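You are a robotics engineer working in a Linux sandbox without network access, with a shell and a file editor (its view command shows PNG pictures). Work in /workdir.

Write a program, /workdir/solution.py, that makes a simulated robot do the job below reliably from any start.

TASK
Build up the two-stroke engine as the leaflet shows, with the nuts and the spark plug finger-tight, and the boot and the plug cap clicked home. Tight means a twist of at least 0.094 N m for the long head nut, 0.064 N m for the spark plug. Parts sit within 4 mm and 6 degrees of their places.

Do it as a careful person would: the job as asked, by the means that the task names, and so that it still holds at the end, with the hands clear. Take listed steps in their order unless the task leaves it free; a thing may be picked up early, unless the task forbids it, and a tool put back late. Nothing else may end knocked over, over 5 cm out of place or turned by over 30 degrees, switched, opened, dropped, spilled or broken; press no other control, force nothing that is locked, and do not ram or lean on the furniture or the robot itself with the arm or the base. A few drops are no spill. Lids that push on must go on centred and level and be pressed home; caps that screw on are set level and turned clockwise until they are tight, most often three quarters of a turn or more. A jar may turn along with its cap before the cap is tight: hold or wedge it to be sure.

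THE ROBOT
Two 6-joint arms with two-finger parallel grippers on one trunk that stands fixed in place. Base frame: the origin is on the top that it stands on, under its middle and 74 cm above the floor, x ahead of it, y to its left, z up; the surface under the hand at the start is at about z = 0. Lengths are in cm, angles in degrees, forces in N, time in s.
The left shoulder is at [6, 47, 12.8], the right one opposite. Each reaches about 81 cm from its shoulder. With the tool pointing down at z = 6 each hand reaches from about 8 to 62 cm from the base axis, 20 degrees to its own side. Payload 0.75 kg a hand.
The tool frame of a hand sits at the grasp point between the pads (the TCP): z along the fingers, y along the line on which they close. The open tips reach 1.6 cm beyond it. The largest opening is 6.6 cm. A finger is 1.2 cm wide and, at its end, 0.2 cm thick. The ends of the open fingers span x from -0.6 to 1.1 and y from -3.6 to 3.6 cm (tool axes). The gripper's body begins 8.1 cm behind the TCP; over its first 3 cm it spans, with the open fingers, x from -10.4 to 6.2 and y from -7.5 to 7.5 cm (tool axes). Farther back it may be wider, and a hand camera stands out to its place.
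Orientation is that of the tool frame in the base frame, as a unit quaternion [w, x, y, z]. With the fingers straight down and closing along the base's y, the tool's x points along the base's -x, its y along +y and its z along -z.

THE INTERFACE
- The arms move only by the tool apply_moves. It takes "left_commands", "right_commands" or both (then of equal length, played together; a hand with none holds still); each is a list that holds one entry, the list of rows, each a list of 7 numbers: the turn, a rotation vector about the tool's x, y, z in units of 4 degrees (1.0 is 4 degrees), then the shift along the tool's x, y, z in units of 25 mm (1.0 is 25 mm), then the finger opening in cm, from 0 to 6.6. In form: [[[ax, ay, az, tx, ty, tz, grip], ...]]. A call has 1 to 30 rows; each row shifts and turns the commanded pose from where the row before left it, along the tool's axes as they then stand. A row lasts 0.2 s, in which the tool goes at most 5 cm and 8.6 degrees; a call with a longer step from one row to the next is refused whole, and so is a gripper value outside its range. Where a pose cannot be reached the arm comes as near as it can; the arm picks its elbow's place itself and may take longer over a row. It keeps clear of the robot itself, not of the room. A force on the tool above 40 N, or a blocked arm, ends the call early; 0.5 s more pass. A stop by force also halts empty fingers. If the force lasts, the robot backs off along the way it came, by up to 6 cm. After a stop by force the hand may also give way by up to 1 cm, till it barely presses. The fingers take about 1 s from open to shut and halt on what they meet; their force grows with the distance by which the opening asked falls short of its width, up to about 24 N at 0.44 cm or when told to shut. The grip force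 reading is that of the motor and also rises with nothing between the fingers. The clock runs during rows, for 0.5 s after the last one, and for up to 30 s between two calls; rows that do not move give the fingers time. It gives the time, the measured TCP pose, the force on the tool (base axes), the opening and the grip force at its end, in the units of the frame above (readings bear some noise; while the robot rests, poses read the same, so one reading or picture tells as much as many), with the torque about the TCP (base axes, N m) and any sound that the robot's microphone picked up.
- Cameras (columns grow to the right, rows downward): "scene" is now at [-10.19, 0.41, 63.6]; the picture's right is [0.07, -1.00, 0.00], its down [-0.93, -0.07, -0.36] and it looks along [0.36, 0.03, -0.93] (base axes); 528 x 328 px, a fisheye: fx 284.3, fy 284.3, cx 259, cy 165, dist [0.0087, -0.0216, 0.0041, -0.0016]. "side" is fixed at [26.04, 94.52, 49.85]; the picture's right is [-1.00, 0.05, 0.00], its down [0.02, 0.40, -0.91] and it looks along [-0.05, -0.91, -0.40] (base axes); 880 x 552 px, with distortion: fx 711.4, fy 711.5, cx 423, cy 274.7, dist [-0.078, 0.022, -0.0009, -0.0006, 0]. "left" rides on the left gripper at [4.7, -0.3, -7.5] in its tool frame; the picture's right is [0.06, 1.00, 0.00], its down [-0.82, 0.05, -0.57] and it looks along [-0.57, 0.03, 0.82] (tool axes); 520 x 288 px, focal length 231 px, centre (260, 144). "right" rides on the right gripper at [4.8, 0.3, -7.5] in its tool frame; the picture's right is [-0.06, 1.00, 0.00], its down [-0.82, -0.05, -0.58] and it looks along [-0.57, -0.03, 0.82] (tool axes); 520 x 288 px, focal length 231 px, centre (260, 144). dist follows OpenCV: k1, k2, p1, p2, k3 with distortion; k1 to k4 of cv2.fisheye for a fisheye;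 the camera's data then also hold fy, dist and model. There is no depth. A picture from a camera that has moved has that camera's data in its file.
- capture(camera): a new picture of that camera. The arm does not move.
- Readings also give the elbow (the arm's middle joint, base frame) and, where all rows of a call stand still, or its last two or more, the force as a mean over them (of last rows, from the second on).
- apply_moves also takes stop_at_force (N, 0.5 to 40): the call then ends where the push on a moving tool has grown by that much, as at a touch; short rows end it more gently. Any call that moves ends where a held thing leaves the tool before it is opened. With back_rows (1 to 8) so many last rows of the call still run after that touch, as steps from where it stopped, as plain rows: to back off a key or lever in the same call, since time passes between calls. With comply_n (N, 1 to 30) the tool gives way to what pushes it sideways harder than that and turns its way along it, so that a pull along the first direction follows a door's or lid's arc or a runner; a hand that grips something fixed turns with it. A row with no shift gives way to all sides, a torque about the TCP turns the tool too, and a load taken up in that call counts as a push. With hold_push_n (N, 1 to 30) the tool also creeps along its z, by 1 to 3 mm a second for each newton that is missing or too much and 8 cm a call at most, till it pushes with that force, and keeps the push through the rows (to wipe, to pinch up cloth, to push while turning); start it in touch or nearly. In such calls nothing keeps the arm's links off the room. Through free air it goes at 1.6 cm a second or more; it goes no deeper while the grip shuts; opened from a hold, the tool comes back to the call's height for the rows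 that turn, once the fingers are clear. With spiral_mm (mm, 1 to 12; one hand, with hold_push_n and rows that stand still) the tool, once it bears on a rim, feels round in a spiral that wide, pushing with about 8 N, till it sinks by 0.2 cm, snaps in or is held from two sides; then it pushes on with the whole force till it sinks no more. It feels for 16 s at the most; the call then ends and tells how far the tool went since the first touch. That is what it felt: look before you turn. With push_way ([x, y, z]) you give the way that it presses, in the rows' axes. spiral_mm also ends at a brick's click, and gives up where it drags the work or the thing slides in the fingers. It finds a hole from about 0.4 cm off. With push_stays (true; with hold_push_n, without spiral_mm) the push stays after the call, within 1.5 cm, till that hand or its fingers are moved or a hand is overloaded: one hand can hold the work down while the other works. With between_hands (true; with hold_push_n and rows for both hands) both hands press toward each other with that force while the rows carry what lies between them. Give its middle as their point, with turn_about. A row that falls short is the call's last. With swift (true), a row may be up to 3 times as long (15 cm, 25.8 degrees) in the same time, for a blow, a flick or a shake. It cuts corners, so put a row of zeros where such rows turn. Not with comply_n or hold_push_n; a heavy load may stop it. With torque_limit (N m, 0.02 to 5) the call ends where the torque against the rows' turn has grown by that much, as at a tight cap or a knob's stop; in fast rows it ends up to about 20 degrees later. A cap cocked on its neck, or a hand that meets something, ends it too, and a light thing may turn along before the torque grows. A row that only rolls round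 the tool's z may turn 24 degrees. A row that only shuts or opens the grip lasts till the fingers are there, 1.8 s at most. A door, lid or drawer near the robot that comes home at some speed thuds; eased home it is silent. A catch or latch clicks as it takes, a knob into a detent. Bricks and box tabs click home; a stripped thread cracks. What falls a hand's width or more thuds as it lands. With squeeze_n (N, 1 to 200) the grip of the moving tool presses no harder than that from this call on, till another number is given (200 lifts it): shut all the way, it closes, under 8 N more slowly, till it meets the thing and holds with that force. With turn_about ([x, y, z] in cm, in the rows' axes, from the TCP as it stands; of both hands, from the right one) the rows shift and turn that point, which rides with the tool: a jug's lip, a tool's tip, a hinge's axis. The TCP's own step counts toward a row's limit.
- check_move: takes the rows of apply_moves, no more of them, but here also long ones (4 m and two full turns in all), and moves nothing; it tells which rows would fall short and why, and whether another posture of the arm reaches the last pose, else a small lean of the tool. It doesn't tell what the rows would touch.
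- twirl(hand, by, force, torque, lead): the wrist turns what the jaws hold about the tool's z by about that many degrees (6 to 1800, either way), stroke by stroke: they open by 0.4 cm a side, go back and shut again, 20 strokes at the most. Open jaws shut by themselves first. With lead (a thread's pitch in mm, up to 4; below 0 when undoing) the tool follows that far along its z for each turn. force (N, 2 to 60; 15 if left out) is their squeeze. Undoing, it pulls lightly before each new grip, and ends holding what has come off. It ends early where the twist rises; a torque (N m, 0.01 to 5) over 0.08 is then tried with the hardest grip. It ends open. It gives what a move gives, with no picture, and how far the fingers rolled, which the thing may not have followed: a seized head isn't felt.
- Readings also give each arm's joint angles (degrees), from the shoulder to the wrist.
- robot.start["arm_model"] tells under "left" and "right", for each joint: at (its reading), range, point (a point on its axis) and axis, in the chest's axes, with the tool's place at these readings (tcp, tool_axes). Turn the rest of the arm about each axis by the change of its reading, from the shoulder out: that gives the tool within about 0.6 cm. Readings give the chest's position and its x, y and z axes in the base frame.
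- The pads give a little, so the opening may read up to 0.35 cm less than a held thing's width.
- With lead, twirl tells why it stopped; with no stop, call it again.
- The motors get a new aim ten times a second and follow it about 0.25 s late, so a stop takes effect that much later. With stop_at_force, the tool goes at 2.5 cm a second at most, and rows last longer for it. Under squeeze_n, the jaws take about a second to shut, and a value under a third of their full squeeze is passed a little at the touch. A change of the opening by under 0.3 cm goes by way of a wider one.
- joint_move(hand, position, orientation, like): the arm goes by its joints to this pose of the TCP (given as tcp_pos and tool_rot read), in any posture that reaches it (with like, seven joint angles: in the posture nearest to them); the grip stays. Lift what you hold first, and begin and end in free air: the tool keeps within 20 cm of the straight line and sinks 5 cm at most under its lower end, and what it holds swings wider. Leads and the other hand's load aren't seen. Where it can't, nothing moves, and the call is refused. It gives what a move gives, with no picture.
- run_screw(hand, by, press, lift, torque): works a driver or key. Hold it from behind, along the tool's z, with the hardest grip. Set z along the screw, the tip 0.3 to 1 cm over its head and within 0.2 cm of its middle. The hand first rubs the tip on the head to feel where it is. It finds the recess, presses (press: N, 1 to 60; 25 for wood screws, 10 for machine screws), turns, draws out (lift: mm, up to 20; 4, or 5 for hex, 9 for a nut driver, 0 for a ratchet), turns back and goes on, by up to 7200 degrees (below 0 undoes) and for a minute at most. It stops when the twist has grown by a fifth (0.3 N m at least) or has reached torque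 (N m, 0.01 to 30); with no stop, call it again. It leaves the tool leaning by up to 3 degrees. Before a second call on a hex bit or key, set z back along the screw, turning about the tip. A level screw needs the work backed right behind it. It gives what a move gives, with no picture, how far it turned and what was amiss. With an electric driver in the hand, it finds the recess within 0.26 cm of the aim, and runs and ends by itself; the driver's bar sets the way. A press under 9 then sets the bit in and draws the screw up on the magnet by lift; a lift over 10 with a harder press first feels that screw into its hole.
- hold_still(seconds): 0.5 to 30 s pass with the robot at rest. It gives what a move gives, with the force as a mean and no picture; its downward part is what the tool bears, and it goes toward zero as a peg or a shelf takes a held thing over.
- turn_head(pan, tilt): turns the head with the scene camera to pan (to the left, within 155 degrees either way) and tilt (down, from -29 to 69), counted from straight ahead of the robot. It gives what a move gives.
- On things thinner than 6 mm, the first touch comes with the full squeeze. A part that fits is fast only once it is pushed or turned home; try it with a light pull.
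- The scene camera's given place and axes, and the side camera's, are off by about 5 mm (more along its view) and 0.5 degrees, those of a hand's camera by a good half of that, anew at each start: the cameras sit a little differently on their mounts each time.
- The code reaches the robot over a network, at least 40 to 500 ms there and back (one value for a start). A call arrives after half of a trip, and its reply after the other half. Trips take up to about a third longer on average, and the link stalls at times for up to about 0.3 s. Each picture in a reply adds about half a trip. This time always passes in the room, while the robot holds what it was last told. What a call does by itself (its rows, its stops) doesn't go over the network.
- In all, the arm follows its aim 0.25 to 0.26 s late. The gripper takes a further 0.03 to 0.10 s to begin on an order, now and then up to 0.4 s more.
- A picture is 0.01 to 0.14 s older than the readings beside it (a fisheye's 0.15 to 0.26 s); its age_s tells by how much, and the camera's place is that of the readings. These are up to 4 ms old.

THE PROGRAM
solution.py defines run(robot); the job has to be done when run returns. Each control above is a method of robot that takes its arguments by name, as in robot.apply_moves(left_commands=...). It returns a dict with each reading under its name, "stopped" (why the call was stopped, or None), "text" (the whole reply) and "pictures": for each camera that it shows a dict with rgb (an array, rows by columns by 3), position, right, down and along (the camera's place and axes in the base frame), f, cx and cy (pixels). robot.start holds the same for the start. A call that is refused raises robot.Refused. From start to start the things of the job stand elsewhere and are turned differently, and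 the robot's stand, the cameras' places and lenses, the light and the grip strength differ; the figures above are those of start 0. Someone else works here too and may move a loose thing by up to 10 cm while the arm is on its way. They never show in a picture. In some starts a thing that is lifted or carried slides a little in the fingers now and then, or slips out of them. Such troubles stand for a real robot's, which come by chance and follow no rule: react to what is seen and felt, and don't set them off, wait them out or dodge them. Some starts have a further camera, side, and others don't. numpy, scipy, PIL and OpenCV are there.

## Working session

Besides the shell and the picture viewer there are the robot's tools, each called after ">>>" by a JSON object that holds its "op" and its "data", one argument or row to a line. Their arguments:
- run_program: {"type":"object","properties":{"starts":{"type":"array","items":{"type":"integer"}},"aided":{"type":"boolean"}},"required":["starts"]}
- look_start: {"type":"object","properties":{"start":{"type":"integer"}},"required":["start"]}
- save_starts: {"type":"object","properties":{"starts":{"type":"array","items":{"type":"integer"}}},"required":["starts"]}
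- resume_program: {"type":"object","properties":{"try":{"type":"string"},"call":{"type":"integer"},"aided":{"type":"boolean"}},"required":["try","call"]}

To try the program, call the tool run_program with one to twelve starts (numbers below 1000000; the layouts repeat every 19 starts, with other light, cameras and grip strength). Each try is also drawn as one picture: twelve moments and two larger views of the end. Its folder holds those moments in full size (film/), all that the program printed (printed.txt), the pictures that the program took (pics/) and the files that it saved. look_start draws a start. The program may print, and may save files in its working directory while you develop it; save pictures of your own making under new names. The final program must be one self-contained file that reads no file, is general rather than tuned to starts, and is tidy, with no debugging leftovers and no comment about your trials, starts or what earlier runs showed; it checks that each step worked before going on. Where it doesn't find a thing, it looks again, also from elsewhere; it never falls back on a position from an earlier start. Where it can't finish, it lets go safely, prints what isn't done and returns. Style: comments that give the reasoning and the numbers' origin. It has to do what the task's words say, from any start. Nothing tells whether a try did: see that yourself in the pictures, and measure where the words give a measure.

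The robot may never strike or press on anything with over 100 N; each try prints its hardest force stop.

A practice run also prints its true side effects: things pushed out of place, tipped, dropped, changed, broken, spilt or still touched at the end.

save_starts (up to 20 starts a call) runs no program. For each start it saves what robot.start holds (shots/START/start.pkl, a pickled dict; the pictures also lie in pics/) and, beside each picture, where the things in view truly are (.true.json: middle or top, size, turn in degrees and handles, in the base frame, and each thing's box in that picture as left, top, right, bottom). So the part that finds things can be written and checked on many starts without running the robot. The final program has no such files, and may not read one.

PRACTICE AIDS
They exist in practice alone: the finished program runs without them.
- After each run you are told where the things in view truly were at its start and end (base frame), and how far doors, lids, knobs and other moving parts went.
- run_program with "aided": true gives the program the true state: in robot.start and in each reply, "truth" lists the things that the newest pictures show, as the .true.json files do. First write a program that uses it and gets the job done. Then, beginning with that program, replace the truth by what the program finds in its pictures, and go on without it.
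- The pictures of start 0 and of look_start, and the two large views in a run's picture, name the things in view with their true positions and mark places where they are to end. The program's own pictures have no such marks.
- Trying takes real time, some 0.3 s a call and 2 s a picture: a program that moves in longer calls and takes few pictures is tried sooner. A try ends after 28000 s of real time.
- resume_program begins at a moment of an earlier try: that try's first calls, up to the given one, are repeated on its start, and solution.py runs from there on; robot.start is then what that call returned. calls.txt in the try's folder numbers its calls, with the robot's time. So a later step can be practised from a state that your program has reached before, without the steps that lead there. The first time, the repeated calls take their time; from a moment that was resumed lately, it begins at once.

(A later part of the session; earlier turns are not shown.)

>>> {"op": "run_program", "data": {
  "starts": [266,270,267,269,272,275,276,279,283,285,268,273]
}}

```text
start 266: the program ran to its end; ended at 1817 s after 764 calls; force stops 0; side effects: none; picture: runs/027_start266/film.png
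truly, at the start (base frame, cm): green base gasket middle [13.5, 31.5, 2.0], turned -90.0 degrees; finned cylinder barrel middle [26.0, 19.7, 4.2], turned -90.0 degrees; copper head gasket middle [25.0, 31.5, 2.0], turned -90.0 degrees; cylinder head middle [33.9, -17.1, 2.2], turned 92.0 degrees; thick head washer middle [12.0, -16.0, 2.0], turned -90.0 degrees; thick head washer middle [12.0, -21.0, 2.0], turned -90.0 degrees; thick head washer middle [12.0, -26.0, 2.0], turned -90.0 degrees; thick head washer middle [12.0, -31.0, 2.0], turned -90.0 degrees; reed valve block middle [4.4, 19.1, 2.4], turned -33.0 degrees; long head nut middle [29.7, -5.3, 2.1], turned -34.0 degrees; long head nut middle [32.3, -33.6, 2.1], turned -28.0 degrees; long head nut middle [32.3, 1.4, 2.1], turned 21.0 degrees; long head nut middle [29.8, -45.0, 1.2], turned -26.0 degrees; spark plug middle [27.5, -22.0, 4.3], turned -5.0 degrees; red plug cap middle [24.9, -40.3, 2.7], turned -144.0 degrees; rubber inlet boot middle [36.4, 16.2, 1.6], turned 97.0 degrees
truly, at the end (base frame, cm): green base gasket middle [19.3, 1.7, 11.4], turned 91.0 degrees; finned cylinder barrel middle [19.3, 0.9, 14.7], turned -90.0 degrees; copper head gasket middle [19.2, 1.8, 18.1], turned -90.0 degrees; cylinder head middle [19.3, 1.8, 19.6], turned -91.0 degrees; thick head washer middle [21.5, 4.2, 21.1], turned 29.0 degrees; thick head washer middle [17.2, -0.7, 21.1], turned 180.0 degrees; thick head washer middle [21.4, -0.8, 21.1], turned 167.0 degrees; thick head washer middle [17.2, 4.2, 21.1], turned 145.0 degrees; reed valve block middle [19.4, 10.0, 8.7], turned -90.0 degrees; long head nut middle [17.2, 4.2, 22.4], turned -93.0 degrees; long head nut middle [21.4, -0.8, 22.4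], turned -173.0 degrees; long head nut middle [17.2, -0.8, 22.4], turned 9.0 degrees; long head nut middle [21.4, 4.2, 22.4], turned -136.0 degrees; spark plug middle [19.3, 1.8, 23.1], turned 34.0 degrees; red plug cap middle [19.3, 1.8, 25.3], turned 108.0 degrees; rubber inlet boot middle [19.4, 10.0, 11.5], turned 49.0 degrees
head: no grip can be found
head: no grip can be found
nut: tight after 2217 degrees
nut: tight after 2211 degrees
nut: it is not where it was
nut: tight after 2226 degrees
nut: tight after 2236 degrees
spark plug: tight after 1485 degrees
The engine is built up.

start 270: the program ran to its end; ended at 1637 s after 696 calls; force stops 0; side effects: none; picture: runs/027_start270/film.png
truly, at the start (base frame, cm): green base gasket middle [23.5, 36.5, 2.0], turned -90.0 degrees; finned cylinder barrel middle [36.0, 24.7, 4.2], turned -90.0 degrees; copper head gasket middle [35.0, 36.5, 2.0], turned -90.0 degrees; cylinder head middle [43.9, -11.0, 2.3], turned 82.0 degrees; thick head washer middle [22.0, -11.0, 2.0], turned -90.0 degrees; thick head washer middle [22.0, -16.0, 2.0], turned -90.0 degrees; thick head washer middle [22.0, -21.0, 2.0], turned -90.0 degrees; thick head washer middle [22.0, -26.0, 2.0], turned -90.0 degrees; reed valve block middle [15.1, 21.5, 2.4], turned -13.0 degrees; long head nut middle [26.4, -29.5, 2.1], turned -45.0 degrees; long head nut middle [14.4, -22.8, 1.2], turned -99.0 degrees; long head nut middle [47.2, -20.4, 1.2], turned 122.0 degrees; long head nut middle [14.3, -17.2, 1.2], turned -15.0 degrees; spark plug middle [20.4, -0.3, 4.3], turned 49.0 degrees; red plug cap middle [25.5, -24.1, 3.6], turned 76.0 degrees; rubber inlet boot middle [17.7, -7.8, 2.5], turned 97.0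 degrees
truly, at the end (base frame, cm): green base gasket middle [29.5, 6.3, 11.4], turned 90.0 degrees; finned cylinder barrel middle [29.6, 5.6, 14.7], turned -91.0 degrees; copper head gasket middle [29.5, 6.4, 18.1], turned -91.0 degrees; cylinder head middle [29.6, 6.5, 19.6], turned 90.0 degrees; thick head washer middle [31.6, 8.8, 21.1], turned -12.0 degrees; thick head washer middle [27.4, 3.9, 21.1], turned -132.0 degrees; thick head washer middle [31.6, 3.9, 21.1], turned 115.0 degrees; thick head washer middle [27.5, 8.8, 21.1], turned -63.0 degrees; reed valve block middle [29.7, 14.7, 8.7], turned -90.0 degrees; long head nut middle [27.5, 8.9, 22.4], turned 39.0 degrees; long head nut middle [31.7, 8.9, 22.4], turned -47.0 degrees; long head nut middle [31.7, 3.9, 22.4], turned 68.0 degrees; long head nut middle [27.5, 3.9, 22.4], turned -19.0 degrees; spark plug middle [29.6, 6.5, 23.1], turned -1.0 degrees; red plug cap middle [29.6, 6.5, 25.3], turned 155.0 degrees; rubber inlet boot middle [29.7, 14.7, 11.5], turned 7.0 degrees
nut: tight after 2216 degrees
nut: the left arm stopped: stopped in row 5 (left hand): the held thing left the tool; the commanded pose is now the measured one
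nut: tight after 2301 degrees
nut: tight after 2238 degrees
nut: tight after 2238 degrees
spark plug: tight after 1444 degrees
The engine is built up.

start 267: the program ran to its end; ended at 1946 s after 751 calls; force stops 0; side effects: none; picture: runs/027_start267/film.png
truly, at the start (base frame, cm): green base gasket middle [23.5, 31.5, 2.0], turned -90.0 degrees; finned cylinder barrel middle [44.7, 17.0, 4.0], turned 92.0 degrees; copper head gasket middle [35.0, 31.5, 2.0], turned -90.0 degrees; cylinder head middle [41.6, -34.1, 2.3], turned 50.0 degrees; thick head washer middle [22.0, -16.0, 2.0], turned -90.0 degrees; thick head washer middle [22.0, -21.0, 2.0], turned -90.0 degrees; thick head washer middle [22.0, -26.0, 2.0], turned -90.0 degrees; thick head washer middle [22.0, -31.0, 2.0], turned -90.0 degrees; reed valve block middle [27.0, 49.9, 2.4], turned 1.0 degrees; long head nut middle [20.4, 10.5, 2.1], turned 105.0 degrees; long head nut middle [11.7, -15.2, 1.2], turned 41.0 degrees; long head nut middle [16.0, -36.7, 1.2], turned 166.0 degrees; long head nut middle [27.6, -12.1, 2.1], turned 138.0 degrees; spark plug middle [39.5, -2.3, 4.3], turned 119.0 degrees; red plug cap middle [17.8, -19.8, 3.6], turned 89.0 degrees; rubber inlet boot middle [9.0, 15.4, 1.6], turned 34.0 degrees
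truly, at the end (base frame, cm): green base gasket middle [29.5, 1.6, 11.4], turned -91.0 degrees; finned cylinder barrel middle [29.5, 0.7, 14.7], turned -90.0 degrees; copper head gasket middle [29.5, 1.6, 18.1], turned -91.0 degrees; cylinder head middle [29.5, 1.6, 19.6], turned -91.0 degrees; thick head washer middle [31.6, 4.1, 21.1], turned 82.0 degrees; thick head washer middle [27.4, -0.9, 21.1], turned -113.0 degrees; thick head washer middle [31.5, -1.0, 21.1], turned 84.0 degrees; thick head washer middle [27.4, 4.1, 21.1], turned -153.0 degrees; reed valve block middle [29.5, 10.0, 8.7], turned 90.0 degrees; long head nut middle [27.4, 4.1, 22.4], turned -41.0 degrees; long head nut middle [31.6, 4.1, 22.4], turned 29.0 degrees; long head nut middle [27.4, -0.9, 22.4], turned -63.0 degrees; long head nut middle [31.6, -0.9, 22.4], turned 118.0 degrees; spark plug middle [29.5, 1.6, 23.1], turned 135.0 degrees; red plug cap middle [29.5, 1.6, 25.3], turned -169.0 degrees; rubber inlet boot middle [29.5, 10.0, 11.5], turned 139.0 degrees
nut: tight after 2218 degrees
nut: tight after 2219 degrees
nut: tight after 2194 degrees
nut: tight after 2233 degrees
spark plug: tight after 1450 degrees
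The engine is built up.

start 269: the program ran to its end; ended at 1834 s after 854 calls; force stops 0; side effects: none; picture: runs/027_start269/film.png
truly, at the start (base frame, cm): green base gasket middle [28.5, 26.5, 2.0], turned -90.0 degrees; finned cylinder barrel middle [46.8, 7.8, 4.2], turned -108.0 degrees; copper head gasket middle [40.0, 26.5, 2.0], turned -90.0 degrees; cylinder head middle [45.8, -44.6, 2.0], turned -137.0 degrees; thick head washer middle [27.0, -21.0, 2.0], turned -90.0 degrees; thick head washer middle [27.0, -26.0, 2.0], turned -90.0 degrees; thick head washer middle [27.0, -31.0, 2.0], turned -90.0 degrees; thick head washer middle [27.0, -36.0, 2.0], turned -90.0 degrees; reed valve block middle [20.6, 17.6, 2.4], turned 160.0 degrees; long head nut middle [31.0, -34.3, 2.1], turned 75.0 degrees; long head nut middle [17.0, -32.5, 1.2], turned -120.0 degrees; long head nut middle [50.3, -16.7, 0.7], turned 89.0 degrees; long head nut middle [6.5, -29.1, 1.2], turned -124.0 degrees; spark plug middle [29.8, -46.2, 3.4], turned -162.0 degrees; red plug cap middle [49.7, -23.0, 2.7], turned 30.0 degrees; rubber inlet boot middle [36.7, 36.1, 2.0], turned 140.0 degrees
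truly, at the end (base frame, cm): green base gasket middle [34.6, -3.2, 11.4], turned -90.0 degrees; finned cylinder barrel middle [34.7, -4.0, 14.7], turned -90.0 degrees; copper head gasket middle [34.7, -3.2, 18.1], turned -90.0 degrees; cylinder head middle [34.8, -3.2, 19.6], turned 90.0 degrees; thick head washer middle [36.8, -0.8, 21.1], turned -118.0 degrees; thick head washer middle [32.6, -5.8, 21.1], turned 23.0 degrees; thick head washer middle [36.8, -5.8, 21.1], turned -74.0 degrees; thick head washer middle [32.6, -0.8, 21.1], turned 66.0 degrees; reed valve block middle [34.8, 5.1, 8.7], turned 89.0 degrees; long head nut middle [32.6, -0.8, 22.4], turned 127.0 degrees; long head nut middle [36.8, -0.8, 22.4], turned 64.0 degrees; long head nut middle [36.8, -5.8, 22.4], turned 157.0 degrees; long head nut middle [32.6, -5.8, 22.4], turned -74.0 degrees; spark plug middle [34.8, -3.2, 23.1], turned 137.0 degrees; red plug cap middle [34.8, -3.2, 25.3], turned 41.0 degrees; rubber inlet boot middle [34.8, 5.1, 11.5], turned -85.0 degrees
nut: tight after 2222 degrees
nut: tight after 2245 degrees
nut: tight after 2223 degrees
nut: it is not where it was
nut: tight after 2224 degrees
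spark plug: tight after 1523 degrees
The engine is built up.

start 272: the program ran to its end; ended at 1873 s after 793 calls; force stops 0; side effects: none; picture: runs/027_start272/film.png
truly, at the start (base frame, cm): green base gasket middle [28.5, 36.5, 2.0], turned -90.0 degrees; finned cylinder barrel middle [37.7, 25.8, 4.2], turned 18.0 degrees; copper head gasket middle [40.0, 36.5, 2.0], turned -90.0 degrees; cylinder head middle [19.3, -25.3, 2.0], turned 126.0 degrees; thick head washer middle [27.0, -11.0, 2.0], turned -90.0 degrees; thick head washer middle [27.0, -16.0, 2.0], turned -90.0 degrees; thick head washer middle [27.0, -21.0, 2.0], turned -90.0 degrees; thick head washer middle [27.0, -26.0, 2.0], turned -90.0 degrees; reed valve block middle [26.7, 48.8, 2.1], turned -173.0 degrees; long head nut middle [44.0, -39.8, 1.2], turned 154.0 degrees; long head nut middle [50.7, -1.5, 1.2], turned 70.0 degrees; long head nut middle [32.7, -12.5, 2.1], turned 52.0 degrees; long head nut middle [48.1, -15.0, 2.1], turned 89.0 degrees; spark plug middle [46.6, -1.1, 4.3], turned 76.0 degrees; red plug cap middle [51.9, -32.6, 2.7], turned -1.0 degrees; rubber inlet boot middle [24.1, 16.1, 2.5], turned -158.0 degrees
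truly, at the end (base frame, cm): green base gasket middle [34.2, 6.8, 11.4], turned -90.0 degrees; finned cylinder barrel middle [34.3, 5.9, 14.7], turned -90.0 degrees; copper head gasket middle [34.2, 6.8, 18.1], turned -89.0 degrees; cylinder head middle [34.3, 6.8, 19.6], turned 90.0 degrees; thick head washer middle [36.3, 9.2, 21.1], turned 177.0 degrees; thick head washer middle [32.2, 4.3, 21.1], turned 134.0 degrees; thick head washer middle [36.4, 4.2, 21.1], turned 16.0 degrees; thick head washer middle [32.2, 9.2, 21.1], turned 0.0 degrees; reed valve block middle [34.2, 15.1, 8.7], turned 90.0 degrees; long head nut middle [36.4, 9.2, 22.4], turned 156.0 degrees; long head nut middle [32.2, 4.2, 22.4], turned 78.0 degrees; long head nut middle [32.2, 9.2, 22.4], turned -45.0 degrees; long head nut middle [36.4, 4.2, 22.4], turned 46.0 degrees; spark plug middle [34.3, 6.8, 23.1], turned 90.0 degrees; red plug cap middle [34.3, 6.8, 25.3], turned 26.0 degrees; rubber inlet boot middle [34.2, 15.1, 11.5], turned 66.0 degrees
nut: tight after 2208 degrees
nut: tight after 2233 degrees
nut: tight after 2217 degrees
nut: tight after 2217 degrees
spark plug: tight after 1503 degrees
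The engine is built up.

start 275: the program ran to its end; ended at 1617 s after 705 calls; force stops 0; side effects: none; picture: runs/027_start275/film.png
truly, at the start (base frame, cm): green base gasket middle [28.5, 26.5, 2.0], turned -90.0 degrees; finned cylinder barrel middle [41.0, 14.7, 4.2], turned -90.0 degrees; copper head gasket middle [40.0, 26.5, 2.0], turned -90.0 degrees; cylinder head middle [18.9, -21.5, 2.0], turned -21.0 degrees; thick head washer middle [27.0, -21.0, 2.0], turned -90.0 degrees; thick head washer middle [27.0, -26.0, 2.0], turned -90.0 degrees; thick head washer middle [27.0, -31.0, 2.0], turned -90.0 degrees; thick head washer middle [27.0, -36.0, 2.0], turned -90.0 degrees; reed valve block middle [48.1, 16.4, 3.3], turned -23.0 degrees; long head nut middle [22.6, 7.1, 2.1], turned -39.0 degrees; long head nut middle [37.0, -36.2, 2.1], turned -60.0 degrees; long head nut middle [47.3, -7.0, 2.1], turned 91.0 degrees; long head nut middle [52.3, -41.3, 1.2], turned 0.0 degrees; spark plug middle [46.5, -42.9, 3.4], turned 36.0 degrees; red plug cap middle [51.4, -16.1, 2.7], turned -121.0 degrees; rubber inlet boot middle [31.1, -21.1, 2.5], turned 17.0 degrees
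truly, at the end (base frame, cm): green base gasket middle [34.3, -3.6, 11.4], turned -90.0 degrees; finned cylinder barrel middle [34.3, -4.5, 14.7], turned -90.0 degrees; copper head gasket middle [34.2, -3.6, 18.1], turned -91.0 degrees; cylinder head middle [34.3, -3.7, 19.6], turned -91.0 degrees; thick head washer middle [36.4, -1.2, 21.1], turned 37.0 degrees; thick head washer middle [32.2, -6.1, 21.1], turned 117.0 degrees; thick head washer middle [36.5, -6.2, 21.1], turned -107.0 degrees; thick head washer middle [32.3, -1.2, 21.1], turned 109.0 degrees; reed valve block middle [34.3, 4.7, 8.7], turned 90.0 degrees; long head nut middle [32.2, -6.2, 22.4], turned -103.0 degrees; long head nut middle [32.2, -1.2, 22.4], turned -14.0 degrees; long head nut middle [36.4, -6.2, 22.4], turned -2.0 degrees; long head nut middle [36.4, -1.2, 22.4], turned -83.0 degrees; spark plug middle [34.3, -3.7, 23.1], turned 107.0 degrees; red plug cap middle [34.3, -3.7, 25.3], turned -90.0 degrees; rubber inlet boot middle [34.3, 4.7, 11.5], turned -118.0 degrees
nut: tight after 2196 degrees
nut: tight after 2217 degrees
nut: tight after 2216 degrees
nut: tight after 2219 degrees
spark plug: tight after 1519 degrees
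The engine is built up.

start 276: the program ran to its end; ended at 1708 s after 794 calls; force stops 0; side effects: none; picture: runs/027_start276/film.png
truly, at the start (base frame, cm): green base gasket middle [23.5, 31.5, 2.0], turned -90.0 degrees; finned cylinder barrel middle [46.6, 32.7, 3.8], turned 5.0 degrees; copper head gasket middle [35.0, 31.5, 2.0], turned -90.0 degrees; cylinder head middle [41.7, -18.5, 2.3], turned 136.0 degrees; thick head washer middle [22.0, -16.0, 2.0], turned -90.0 degrees; thick head washer middle [22.0, -21.0, 2.0], turned -90.0 degrees; thick head washer middle [22.0, -26.0, 2.0], turned -90.0 degrees; thick head washer middle [22.0, -31.0, 2.0], turned -90.0 degrees; reed valve block middle [20.3, 16.5, 2.6], turned -159.0 degrees; long head nut middle [33.6, -32.9, 2.1], turned 125.0 degrees; long head nut middle [18.3, 8.4, 2.1], turned -1.0 degrees; long head nut middle [37.3, -32.8, 2.1], turned -70.0 degrees; long head nut middle [19.6, -36.2, 2.1], turned -45.0 degrees; spark plug middle [12.5, -13.5, 0.8], turned -50.0 degrees; red plug cap middle [17.8, -20.6, 3.6], turned 53.0 degrees; rubber inlet boot middle [43.0, 10.1, 2.5], turned 104.0 degrees
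truly, at the end (base frame, cm): green base gasket middle [29.4, 1.7, 11.4], turned 89.0 degrees; finned cylinder barrel middle [29.4, 1.0, 14.7], turned -90.0 degrees; copper head gasket middle [29.4, 1.7, 18.1], turned -91.0 degrees; cylinder head middle [29.4, 1.7, 19.6], turned 89.0 degrees; thick head washer middle [31.6, 4.2, 21.1], turned -83.0 degrees; thick head washer middle [27.4, -0.8, 21.1], turned 172.0 degrees; thick head washer middle [31.5, -0.9, 21.1], turned 61.0 degrees; thick head washer middle [27.4, 4.2, 21.1], turned -177.0 degrees; reed valve block middle [29.6, 10.0, 8.7], turned -90.0 degrees; long head nut middle [31.6, -0.9, 22.4], turned -139.0 degrees; long head nut middle [31.6, 4.1, 22.4], turned -92.0 degrees; long head nut middle [27.4, 4.2, 22.4], turned -48.0 degrees; long head nut middle [27.4, -0.8, 22.4], turned 89.0 degrees; spark plug middle [29.4, 1.7, 23.1], turned 165.0 degrees; red plug cap middle [29.4, 1.7, 25.3], turned 179.0 degrees; rubber inlet boot middle [29.6, 10.0, 11.5], turned 75.0 degrees
nut: tight after 2210 degrees
nut: tight after 2217 degrees
nut: tight after 2235 degrees
nut: tight after 2217 degrees
spark plug: tight after 1472 degrees
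The engine is built up.

start 279: the program ran to its end; ended at 1633 s after 707 calls; force stops 0; side effects: none; picture: runs/027_start279/film.png
truly, at the start (base frame, cm): green base gasket middle [28.5, 36.5, 2.0], turned -90.0 degrees; finned cylinder barrel middle [48.1, 11.7, 4.2], turned -68.0 degrees; copper head gasket middle [40.0, 36.5, 2.0], turned -90.0 degrees; cylinder head middle [40.5, -40.3, 1.4], turned 81.0 degrees; thick head washer middle [27.0, -11.0, 2.0], turned -90.0 degrees; thick head washer middle [27.0, -16.0, 2.0], turned -90.0 degrees; thick head washer middle [27.0, -21.0, 2.0], turned -90.0 degrees; thick head washer middle [27.0, -26.0, 2.0], turned -90.0 degrees; reed valve block middle [24.5, 23.4, 3.3], turned 21.0 degrees; long head nut middle [5.9, -18.7, 1.2], turned 141.0 degrees; long head nut middle [20.9, -12.6, 1.2], turned 126.0 degrees; long head nut middle [20.6, -9.1, 0.7], turned -90.0 degrees; long head nut middle [44.5, -22.0, 2.1], turned -63.0 degrees; spark plug middle [54.7, -22.8, 0.8], turned -80.0 degrees; red plug cap middle [24.2, -4.5, 3.6], turned -109.0 degrees; rubber inlet boot middle [13.8, 18.5, 1.6], turned 34.0 degrees
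truly, at the end (base frame, cm): green base gasket middle [34.4, 6.5, 11.4], turned -90.0 degrees; finned cylinder barrel middle [34.4, 5.8, 14.7], turned -90.0 degrees; copper head gasket middle [34.4, 6.7, 18.1], turned -91.0 degrees; cylinder head middle [34.4, 6.5, 19.6], turned 89.0 degrees; thick head washer middle [36.5, 9.1, 21.1], turned -140.0 degrees; thick head washer middle [36.5, 4.1, 21.1], turned 0.0 degrees; thick head washer middle [32.3, 9.1, 21.1], turned 14.0 degrees; reed valve block middle [34.4, 14.9, 8.7], turned -90.0 degrees; long head nut middle [32.3, 4.1, 22.4], turned 135.0 degrees; long head nut middle [36.5, 9.1, 22.4], turned 24.0 degrees; long head nut middle [32.3, 9.1, 22.4], turned -50.0 degrees; long head nut middle [36.5, 4.1, 22.4], turned -64.0 degrees; spark plug middle [34.4, 6.5, 23.1], turned -154.0 degrees; red plug cap middle [34.4, 6.5, 25.3], turned -159.0 degrees; rubber inlet boot middle [34.4, 14.9, 11.5], turned 120.0 degrees; oil drum pump crank middle [23.0, -70.3, -3.0], turned to 0.0 degrees (shut 0.0, open 340.0)
truly, parts that move: oil drum pump crank turns from 0 (shut) to 340 (open) degrees: 0 at the start, 0 to 0 on the way, 0 at the end
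nut: tight after 2218 degrees
nut: tight after 2218 degrees
nut: tight after 2228 degrees
nut: tight after 2218 degrees
spark plug: tight after 1505 degrees
The engine is built up.

start 283: the program ran to its end; ended at 1665 s after 762 calls; force stops 0; side effects: none; picture: runs/027_start283/film.png
truly, at the start (base frame, cm): green base gasket middle [28.5, 26.5, 2.0], turned -90.0 degrees; finned cylinder barrel middle [51.1, 26.5, 3.8], turned -50.0 degrees; copper head gasket middle [40.0, 26.5, 2.0], turned -90.0 degrees; cylinder head middle [36.2, -43.5, 2.0], turned 174.0 degrees; thick head washer middle [27.0, -21.0, 2.0], turned -90.0 degrees; thick head washer middle [27.0, -26.0, 2.0], turned -90.0 degrees; thick head washer middle [27.0, -31.0, 2.0], turned -90.0 degrees; thick head washer middle [27.0, -36.0, 2.0], turned -90.0 degrees; reed valve block middle [51.4, 9.0, 2.1], turned -92.0 degrees; long head nut middle [52.1, -33.6, 1.2], turned -4.0 degrees; long head nut middle [46.9, -12.9, 2.1], turned -117.0 degrees; long head nut middle [23.1, -2.6, 2.1], turned -102.0 degrees; long head nut middle [48.2, -6.0, 2.1], turned 133.0 degrees; spark plug middle [21.0, -43.7, 3.4], turned 118.0 degrees; red plug cap middle [29.7, -17.3, 3.6], turned 165.0 degrees; rubber inlet boot middle [21.1, -17.8, 2.1], turned 37.0 degrees
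truly, at the end (base frame, cm): green base gasket middle [34.4, -3.6, 11.4], turned -91.0 degrees; finned cylinder barrel middle [34.4, -4.4, 14.7], turned -90.0 degrees; copper head gasket middle [34.4, -3.7, 18.1], turned -90.0 degrees; cylinder head middle [34.3, -3.7, 19.6], turned 89.0 degrees; thick head washer middle [36.5, -1.2, 21.1], turned 15.0 degrees; thick head washer middle [32.3, -6.1, 21.1], turned 1.0 degrees; thick head washer middle [36.5, -6.2, 21.1], turned -76.0 degrees; thick head washer middle [32.3, -1.1, 21.1], turned -129.0 degrees; reed valve block middle [34.4, 4.8, 8.7], turned -89.0 degrees; long head nut middle [32.3, -6.2, 22.4], turned -175.0 degrees; long head nut middle [36.5, -6.2, 22.4], turned 150.0 degrees; long head nut middle [36.5, -1.2, 22.4], turned -51.0 degrees; long head nut middle [32.3, -1.2, 22.4], turned 133.0 degrees; spark plug middle [34.3, -3.7, 23.1], turned -28.0 degrees; red plug cap middle [34.3, -3.7, 25.3], turned -164.0 degrees; rubber inlet boot middle [34.4, 4.8, 11.5], turned -151.0 degrees
nut: tight after 2199 degrees
nut: tight after 2250 degrees
nut: tight after 2237 degrees
nut: tight after 2198 degrees
spark plug: tight after 1517 degrees
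The engine is built up.

start 285: the program ran to its end; ended at 2306 s after 984 calls; force stops 3, the hardest at 60 N; side effects: none; picture: runs/027_start285/film.png
truly, at the start (base frame, cm): green base gasket middle [13.5, 31.5, 2.0], turned -90.0 degrees; finned cylinder barrel middle [26.0, 19.7, 4.2], turned -90.0 degrees; copper head gasket middle [25.0, 31.5, 2.0], turned -90.0 degrees; cylinder head middle [33.9, -17.1, 2.2], turned 92.0 degrees; thick head washer middle [12.0, -16.0, 2.0], turned -90.0 degrees; thick head washer middle [12.0, -21.0, 2.0], turned -90.0 degrees; thick head washer middle [12.0, -26.0, 2.0], turned -90.0 degrees; thick head washer middle [12.0, -31.0, 2.0], turned -90.0 degrees; reed valve block middle [4.4, 19.1, 2.4], turned -33.0 degrees; long head nut middle [29.7, -5.3, 2.1], turned -34.0 degrees; long head nut middle [32.3, -33.6, 2.1], turned -29.0 degrees; long head nut middle [32.3, 1.4, 2.1], turned 21.0 degrees; long head nut middle [29.8, -45.1, 1.2], turned -26.0 degrees; spark plug middle [27.5, -22.0, 4.3], turned -5.0 degrees; red plug cap middle [24.9, -40.3, 2.7], turned -144.0 degrees; rubber inlet boot middle [36.4, 16.1, 1.6], turned 97.0 degrees
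truly, at the end (base frame, cm): green base gasket middle [19.5, 1.4, 11.4], turned 90.0 degrees; finned cylinder barrel middle [19.4, 0.6, 14.7], turned -90.0 degrees; cylinder head middle [19.5, 1.4, 19.6], turned -90.0 degrees; thick head washer middle [21.5, 3.8, 21.1], turned -5.0 degrees; thick head washer middle [17.4, -1.1, 21.1], turned 0.0 degrees; thick head washer middle [21.5, -1.2, 21.1], turned 79.0 degrees; thick head washer middle [17.4, 3.9, 21.1], turned 164.0 degrees; reed valve block middle [19.5, 9.7, 8.7], turned -90.0 degrees; long head nut middle [2.9, 2.8, 0.7], turned -127.0 degrees; long head nut middle [21.6, -1.2, 22.4], turned 78.0 degrees; long head nut middle [21.6, 3.8, 22.4], turned 10.0 degrees; long head nut middle [17.4, -1.2, 22.4], turned 100.0 degrees; spark plug middle [27.5, -22.1, 4.3], turned -5.0 degrees; red plug cap middle [24.9, -40.3, 2.7], turned -144.0 degrees; rubber inlet boot middle [19.5, 9.7, 11.5], turned 48.0 degrees; door lever middle [51.5, 81.1, 28.1], turned to -0.0 degrees (shut 0.0, open 40.0)
truly, parts that move: door lever turns from 0 (shut) to 40 (open) degrees: -0 at the start, -0 to -0 on the way, -0 at the end
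head: the right arm stopped: stopped in row 8 (right hand): the held thing left the tool; the commanded pose is now the measured one
nut: tight after 2216 degrees
nut: tight after 2216 degrees
nut: tight after 2215 degrees
nut: the jaws find nothing to turn
looking round: the left arm stopped: out of reach
looking round: the left arm stopped: out of reach
nut: the left arm stopped: out of reach
nut: it is nowhere to be seen
looking round: the left arm stopped: out of reach
nut: the left arm stopped: out of reach
nut: the left arm stopped: out of reach
nut: the left arm stopped: out of reach
nut: it is nowhere to be seen
looking round: the right arm stopped: stopped in row 18 (right hand): the force on the tool passed its limit at 40 N (the readings are from after the stop); the commanded pose is now the measured one
looking round: the right arm stopped: stopped in row 30 (right hand): the force on the tool passed its limit at 60 N (the readings are from after the stop); the commanded pose is now the measured one
looking round: the right arm stopped: stopped in row 4 (right hand): the force on the tool passed its limit at 53 N (the readings are from after the stop); the commanded pose is now the measured one
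nut: it is not where it was
Stopped, because the nut could not be built in. Not built in: nut, spark plug, plug cap.

start 268: the program ran to its end; ended at 1851 s after 770 calls; force stops 1, the hardest at 40 N; side effects: none; picture: runs/027_start268/film.png
truly, at the start (base frame, cm): green base gasket middle [13.5, 31.5, 2.0], turned -90.0 degrees; finned cylinder barrel middle [31.8, 1.0, 4.2], turned 90.0 degrees; copper head gasket middle [25.0, 31.5, 2.0], turned -90.0 degrees; cylinder head middle [33.2, -24.0, 2.3], turned 99.0 degrees; thick head washer middle [12.0, -16.0, 2.0], turned -90.0 degrees; thick head washer middle [12.0, -21.0, 2.0], turned -90.0 degrees; thick head washer middle [12.0, -26.0, 2.0], turned -90.0 degrees; thick head washer middle [12.0, -31.0, 2.0], turned -90.0 degrees; reed valve block middle [31.9, 17.4, 3.3], turned -40.0 degrees; long head nut middle [10.1, 1.3, 2.1], turned 109.0 degrees; long head nut middle [5.8, -15.6, 1.2], turned -135.0 degrees; long head nut middle [9.0, -29.0, 2.1], turned 91.0 degrees; long head nut middle [3.8, -22.8, 1.2], turned -103.0 degrees; spark plug middle [28.8, -10.3, 4.3], turned 73.0 degrees; red plug cap middle [21.0, -31.9, 3.6], turned -34.0 degrees; rubber inlet boot middle [22.7, 16.5, 2.5], turned 124.0 degrees
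truly, at the end (base frame, cm): green base gasket middle [19.4, 1.7, 11.4], turned 90.0 degrees; finned cylinder barrel middle [19.4, 0.8, 14.7], turned -91.0 degrees; copper head gasket middle [19.3, 1.7, 18.1], turned 89.0 degrees; cylinder head middle [19.3, 1.7, 19.6], turned 89.0 degrees; thick head washer middle [21.5, 4.2, 21.1], turned 29.0 degrees; thick head washer middle [17.3, -0.7, 21.1], turned 176.0 degrees; thick head washer middle [21.5, -0.9, 21.1], turned 133.0 degrees; thick head washer middle [17.3, 4.2, 21.1], turned -17.0 degrees; reed valve block middle [19.4, 10.0, 8.7], turned -89.0 degrees; long head nut middle [17.3, 4.2, 22.4], turned -4.0 degrees; long head nut middle [17.3, -0.8, 22.4], turned -109.0 degrees; long head nut middle [21.5, -0.8, 22.4], turned 170.0 degrees; long head nut middle [21.5, 4.2, 22.4], turned -146.0 degrees; spark plug middle [19.3, 1.7, 23.1], turned -179.0 degrees; red plug cap middle [19.3, 1.7, 25.3], turned 22.0 degrees; rubber inlet boot middle [19.4, 10.0, 11.5], turned 94.0 degrees
nut: tight after 2218 degrees
nut: the left arm stopped: stopped in row 5 (left hand): the force on the tool passed its limit at 40 N (the readings are from after the stop); the commanded pose is now the measured one
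nut: tight after 2262 degrees
nut: it is not where it was
nut: tight after 2217 degrees
nut: tight after 2218 degrees
spark plug: tight after 1444 degrees
The engine is built up.

start 273: the program ran to its end; ended at 2548 s after 1068 calls; force stops 0; side effects: none; picture: runs/027_start273/film.png
truly, at the start (base frame, cm): green base gasket middle [23.5, 31.5, 2.0], turned -90.0 degrees; finned cylinder barrel middle [43.0, 22.7, 4.2], turned 97.0 degrees; copper head gasket middle [35.0, 31.5, 2.0], turned -90.0 degrees; cylinder head middle [24.0, -44.6, 1.4], turned -160.0 degrees; thick head washer middle [22.0, -16.0, 2.0], turned -90.0 degrees; thick head washer middle [22.0, -21.0, 2.0], turned -90.0 degrees; thick head washer middle [22.0, -26.0, 2.0], turned -90.0 degrees; thick head washer middle [22.0, -31.0, 2.0], turned -90.0 degrees; reed valve block middle [15.9, 27.2, 2.4], turned -28.0 degrees; long head nut middle [39.4, -20.3, 2.1], turned -103.0 degrees; long head nut middle [31.5, -13.6, 2.1], turned -13.0 degrees; long head nut middle [38.9, 4.1, 2.1], turned 100.0 degrees; long head nut middle [36.7, -12.1, 2.1], turned -126.0 degrees; spark plug middle [46.9, -10.4, 1.6], turned 108.0 degrees; red plug cap middle [48.5, -27.9, 2.7], turned 10.0 degrees; rubber inlet boot middle [42.9, -6.2, 2.5], turned 4.0 degrees
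truly, at the end (base frame, cm): green base gasket middle [29.4, 1.7, 11.4], turned 90.0 degrees; finned cylinder barrel middle [29.6, 0.9, 14.7], turned -91.0 degrees; copper head gasket middle [29.5, 1.6, 18.1], turned -91.0 degrees; cylinder head middle [29.5, 1.5, 19.6], turned 89.0 degrees; thick head washer middle [31.6, 4.0, 21.1], turned 37.0 degrees; thick head washer middle [27.4, -0.9, 21.1], turned -103.0 degrees; thick head washer middle [31.6, -1.0, 21.1], turned 67.0 degrees; thick head washer middle [27.5, 4.1, 21.1], turned -82.0 degrees; reed valve block middle [29.4, 9.9, 8.7], turned 90.0 degrees; long head nut middle [27.4, 4.1, 22.4], turned -145.0 degrees; long head nut middle [31.6, -0.9, 22.4], turned -17.0 degrees; long head nut middle [31.6, 4.1, 22.4], turned 140.0 degrees; long head nut middle [27.4, -0.9, 22.4], turned 31.0 degrees; spark plug middle [29.5, 1.5, 23.1], turned -124.0 degrees; red plug cap middle [29.5, 1.5, 25.3], turned 54.0 degrees; rubber inlet boot middle [29.4, 9.9, 11.5], turned 63.0 degrees
nut: tight after 2236 degrees
nut: its thread does not catch
nut: its thread does not catch
nut: it is not where it was
nut: tight after 2216 degrees
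nut: tight after 2217 degrees
nut: the right wrist would have to flip
nut: tight after 2216 degrees
spark plug: tight after 1477 degrees
The engine is built up.
```

```bash
cd /workdir; md5sum solution.py dev/final_022.py; wc -l solution.py; ls runs | tail -15; ls runs/027_start285 runs/027_start285/pics | head -40; tail -60 runs/027_start285/printed.txt
```

```text
8cbdb67cf384b6cb1d24a4ecb970bdae  solution.py
8cbdb67cf384b6cb1d24a4ecb970bdae  dev/final_022.py
2496 solution.py
027_start272
027_start273
027_start275
027_start276
027_start279
027_start283
027_start285
m_0
m_1
m_10
m_12
m_13
m_3
m_5
m_7
runs/027_start285:
calls.txt
film
film.png
pics
printed.txt
solution.py

runs/027_start285/pics:
000_left.json
000_left.png
000_right.json
000_right.png
000_scene.json
000_scene.png
000_side.json
000_side.png
007_scene.json
007_scene.png
010_left.json
010_left.png
012_left.json
012_left.png
015_left.json
015_left.png
017_left.json
017_left.png
020_left.json
020_left.png
024_right.json
024_right.png
027_right.json
027_right.png
029_right.json
029_right.png
032_right.json
032_right.png
035_right.json
035_right.png
037_right.json
head: the right arm stopped: stopped in row 8 (right hand): the held thing left the tool; the commanded pose is now the measured one
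nut: tight after 2216 degrees
nut: tight after 2216 degrees
nut: tight after 2215 degrees
nut: the jaws find nothing to turn
looking round: the left arm stopped: out of reach
looking round: the left arm stopped: out of reach
nut: the left arm stopped: out of reach
nut: it is nowhere to be seen
looking round: the left arm stopped: out of reach
nut: the left arm stopped: out of reach
nut: the left arm stopped: out of reach
nut: the left arm stopped: out of reach
nut: it is nowhere to be seen
looking round: the right arm stopped: stopped in row 18 (right hand): the force on the tool passed its limit at 40 N (the readings are from after the stop); the commanded pose is now the measured one
looking round: the right arm stopped: stopped in row 30 (right hand): the force on the tool passed its limit at 60 N (the readings are from after the stop); the commanded pose is now the measured one
looking round: the right arm stopped: stopped in row 4 (right hand): the force on the tool passed its limit at 53 N (the readings are from after the stop); the commanded pose is now the measured one
nut: it is not where it was
Stopped, because the nut could not be built in. Not built in: nut, spark plug, plug cap.
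```

```bash
cd /workdir; ls runs/027_start279/pics | grep png | wc -l; ls runs/027_start279/pics | grep png | tail -100 | tr '\n' ' '; cat runs/027_start279/printed.txt | tail -40
```

```text
147
163_left.png 169_left.png 172_left.png 174_left.png 188_left.png 191_left.png 194_left.png 196_left.png 201_left.png 205_left.png 207_left.png 216_left.png 220_right.png 222_right.png 227_right.png 231_right.png 233_right.png 248_right.png 254_left.png 256_left.png 262_left.png 266_left.png 268_left.png 280_left.png 284_right.png 286_right.png 293_right.png 297_right.png 299_right.png 309_right.png 312_right.png 314_right.png 322_right.png 324_right.png 326_right.png 334_right.png 336_right.png 338_right.png 345_right.png 349_right.png 351_right.png 362_right.png 367_left.png 369_left.png 374_left.png 377_left.png 379_left.png 388_left.png 390_left.png 415_left.png 427_left.png 431_right.png 433_right.png 435_right.png 440_right.png 444_right.png 446_right.png 459_right.png 462_left.png 488_left.png 501_left.png 505_right.png 507_right.png 512_right.png 514_right.png 516_right.png 527_right.png 530_left.png 575_left.png 589_left.png 592_left.png 594_left.png 596_left.png 601_left.png 604_left.png 606_left.png 619_left.png 621_left.png 646_left.png 658_left.png 662_right.png 664_right.png 669_right.png 673_right.png 679_right.png 683_left.png 685_left.png 690_left.png 693_left.png 695_left.png 703_left.png 706_left.png 725_left.png 740_left.png 744_right.png 746_right.png 752_right.png 755_right.png 757_right.png 768_right.png nut: tight after 2218 degrees
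nut: tight after 2218 degrees
nut: tight after 2228 degrees
nut: tight after 2218 degrees
spark plug: tight after 1505 degrees
The engine is built up.
```

View /workdir/runs/027_start285/film.png

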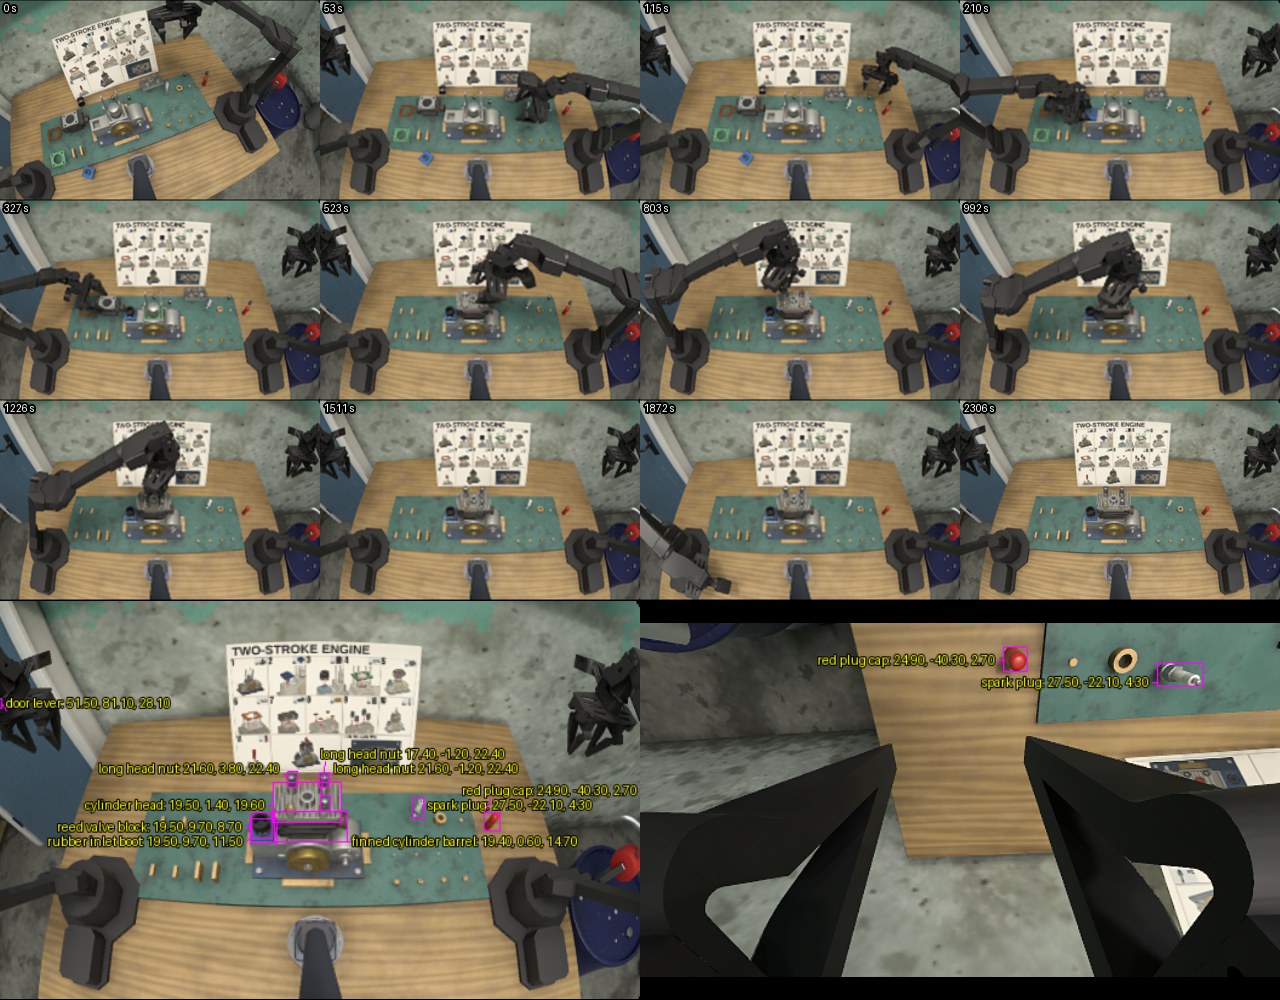

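```bash
cd /workdir; wc -l runs/027_start285/calls.txt; tail -130 runs/027_start285/calls.txt | cut -c1-220; ls runs/027_start285/pics | grep png | tail -50 | tr '\n' ' '; cat runs/027_start279/pics/362_right.json
```

```text
984 runs/027_start285/calls.txt
855 1986.1 s apply_moves
856 1986.2 s capture
857 1989.5 s apply_moves
858 1989.6 s capture
859 1997.5 s apply_moves
860 1997.5 s capture
861 2001.7 s apply_moves
862 2001.8 s capture
863 2005.5 s apply_moves
864 2008.7 s apply_moves
865 2008.8 s capture
866 2012.0 s apply_moves
867 2012.0 s capture
868 2015.8 s apply_moves
869 2015.9 s capture
870 2020.0 s apply_moves
871 2020.0 s capture
872 2023.3 s apply_moves
873 2023.4 s capture
874 2030.5 s apply_moves
875 2031.3 s apply_moves
876 2031.4 s capture
877 2037.1 s apply_moves
878 2040.2 s apply_moves
879 2040.2 s capture
880 2044.7 s apply_moves
881 2044.8 s capture
882 2048.8 s apply_moves
883 2048.8 s capture
884 2053.0 s apply_moves
885 2053.1 s capture
886 2056.9 s apply_moves
887 2059.9 s apply_moves
888 2060.0 s capture
889 2063.9 s apply_moves
890 2063.9 s capture
891 2068.6 s apply_moves
892 2068.7 s capture
893 2072.4 s apply_moves
894 2075.1 s apply_moves
895 2075.2 s capture
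896 2089.2 s hold_still
897 2090.2 s apply_moves
898 2093.1 s apply_moves
899 2098.2 s apply_moves
900 2098.3 s capture
901 2102.3 s apply_moves
902 2102.3 s capture
903 2105.7 s apply_moves
904 2105.8 s capture
905 2108.6 s apply_moves
906 2108.7 s capture
907 2116.4 s apply_moves
908 2117.8 s apply_moves
909 2117.9 s capture
910 2122.9 s apply_moves
911 2123.0 s capture
912 2127.6 s apply_moves
913 2127.7 s capture
914 2131.7 s apply_moves
915 2135.4 s apply_moves
916 2135.4 s capture
917 2138.9 s apply_moves
918 2139.0 s capture
919 2142.8 s apply_moves
920 2142.9 s capture
921 2145.4 s apply_moves
922 2147.8 s apply_moves
923 2147.9 s capture
924 2150.5 s apply_moves
925 2153.8 s apply_moves
926 2153.9 s capture
927 2157.0 s apply_moves
928 2157.0 s capture
929 2161.3 s apply_moves
930 2161.4 s capture
931 2167.2 s apply_moves
932 2167.3 s capture
933 2170.8 s apply_moves
934 2170.9 s capture
935 2180.6 s apply_moves
936 2180.7 s capture
937 2184.6 s apply_moves
938 2187.8 s apply_moves
939 2187.9 s capture
940 2191.8 s apply_moves
941 2191.8 s capture
942 2195.0 s apply_moves
943 2195.1 s capture
944 2198.5 s apply_moves
945 2201.3 s apply_moves
946 2201.4 s capture
947 2205.7 s apply_moves
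948 2205.7 s capture
949 2210.5 s apply_moves
950 2210.6 s capture
951 2213.5 s apply_moves
952 2213.5 s capture
953 2219.2 s apply_moves
954 2219.2 s capture
955 2222.1 s apply_moves
956 2222.2 s capture
957 2226.7 s apply_moves
958 2230.6 s apply_moves
959 2230.7 s capture
960 2233.6 s apply_moves
961 2233.7 s capture
962 2236.7 s apply_moves
963 2236.8 s capture
964 2241.2 s apply_moves
965 2241.3 s capture
966 2245.1 s apply_moves
967 2245.2 s capture
968 2250.7 s apply_moves
969 2254.2 s apply_moves
970 2254.2 s capture
971 2265.0 s apply_moves
972 2268.7 s joint_move
973 2274.8 s apply_moves
974 2274.8 s capture
975 2282.0 s apply_moves
976 2282.8 s joint_move
977 2284.2 s apply_moves
978 2290.2 s joint_move
979 2295.5 s apply_moves
980 2295.6 s capture
981 2297.7 s hold_still
982 2299.7 s apply_moves
983 2301.9 s apply_moves
984 2306.2 s apply_moves
869_left.png 871_left.png 873_left.png 875_left.png 888_left.png 890_left.png 892_left.png 896_left.png 900_left.png 902_left.png 905_right.png 907_right.png 910_left.png 912_left.png 916_right.png 918_right.png 920_right.png 922_right.png 924_right.png 926_right.png 929_left.png 931_left.png 933_left.png 935_left.png 937_left.png 940_left.png 943_right.png 945_right.png 947_right.png 949_right.png 952_left.png 954_left.png 956_left.png 959_right.png 965_left.png 967_left.png 969_left.png 971_left.png 974_left.png 976_left.png 978_left.png 981_right.png 983_right.png 985_right.png 988_left.png 991_right.png 993_right.png 995_right.png 997_right.png 999_right.png {"position": [30.93, 7.34, 33.79], "right": [0.5391, -0.8387, -0.0776], "down": [-0.8394, -0.5425, 0.0319], "along": [-0.0688, 0.0479, -0.9965], "f": 230.8, "cx": 260.0, "cy": 144.0, "age_s": 0.095}
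```

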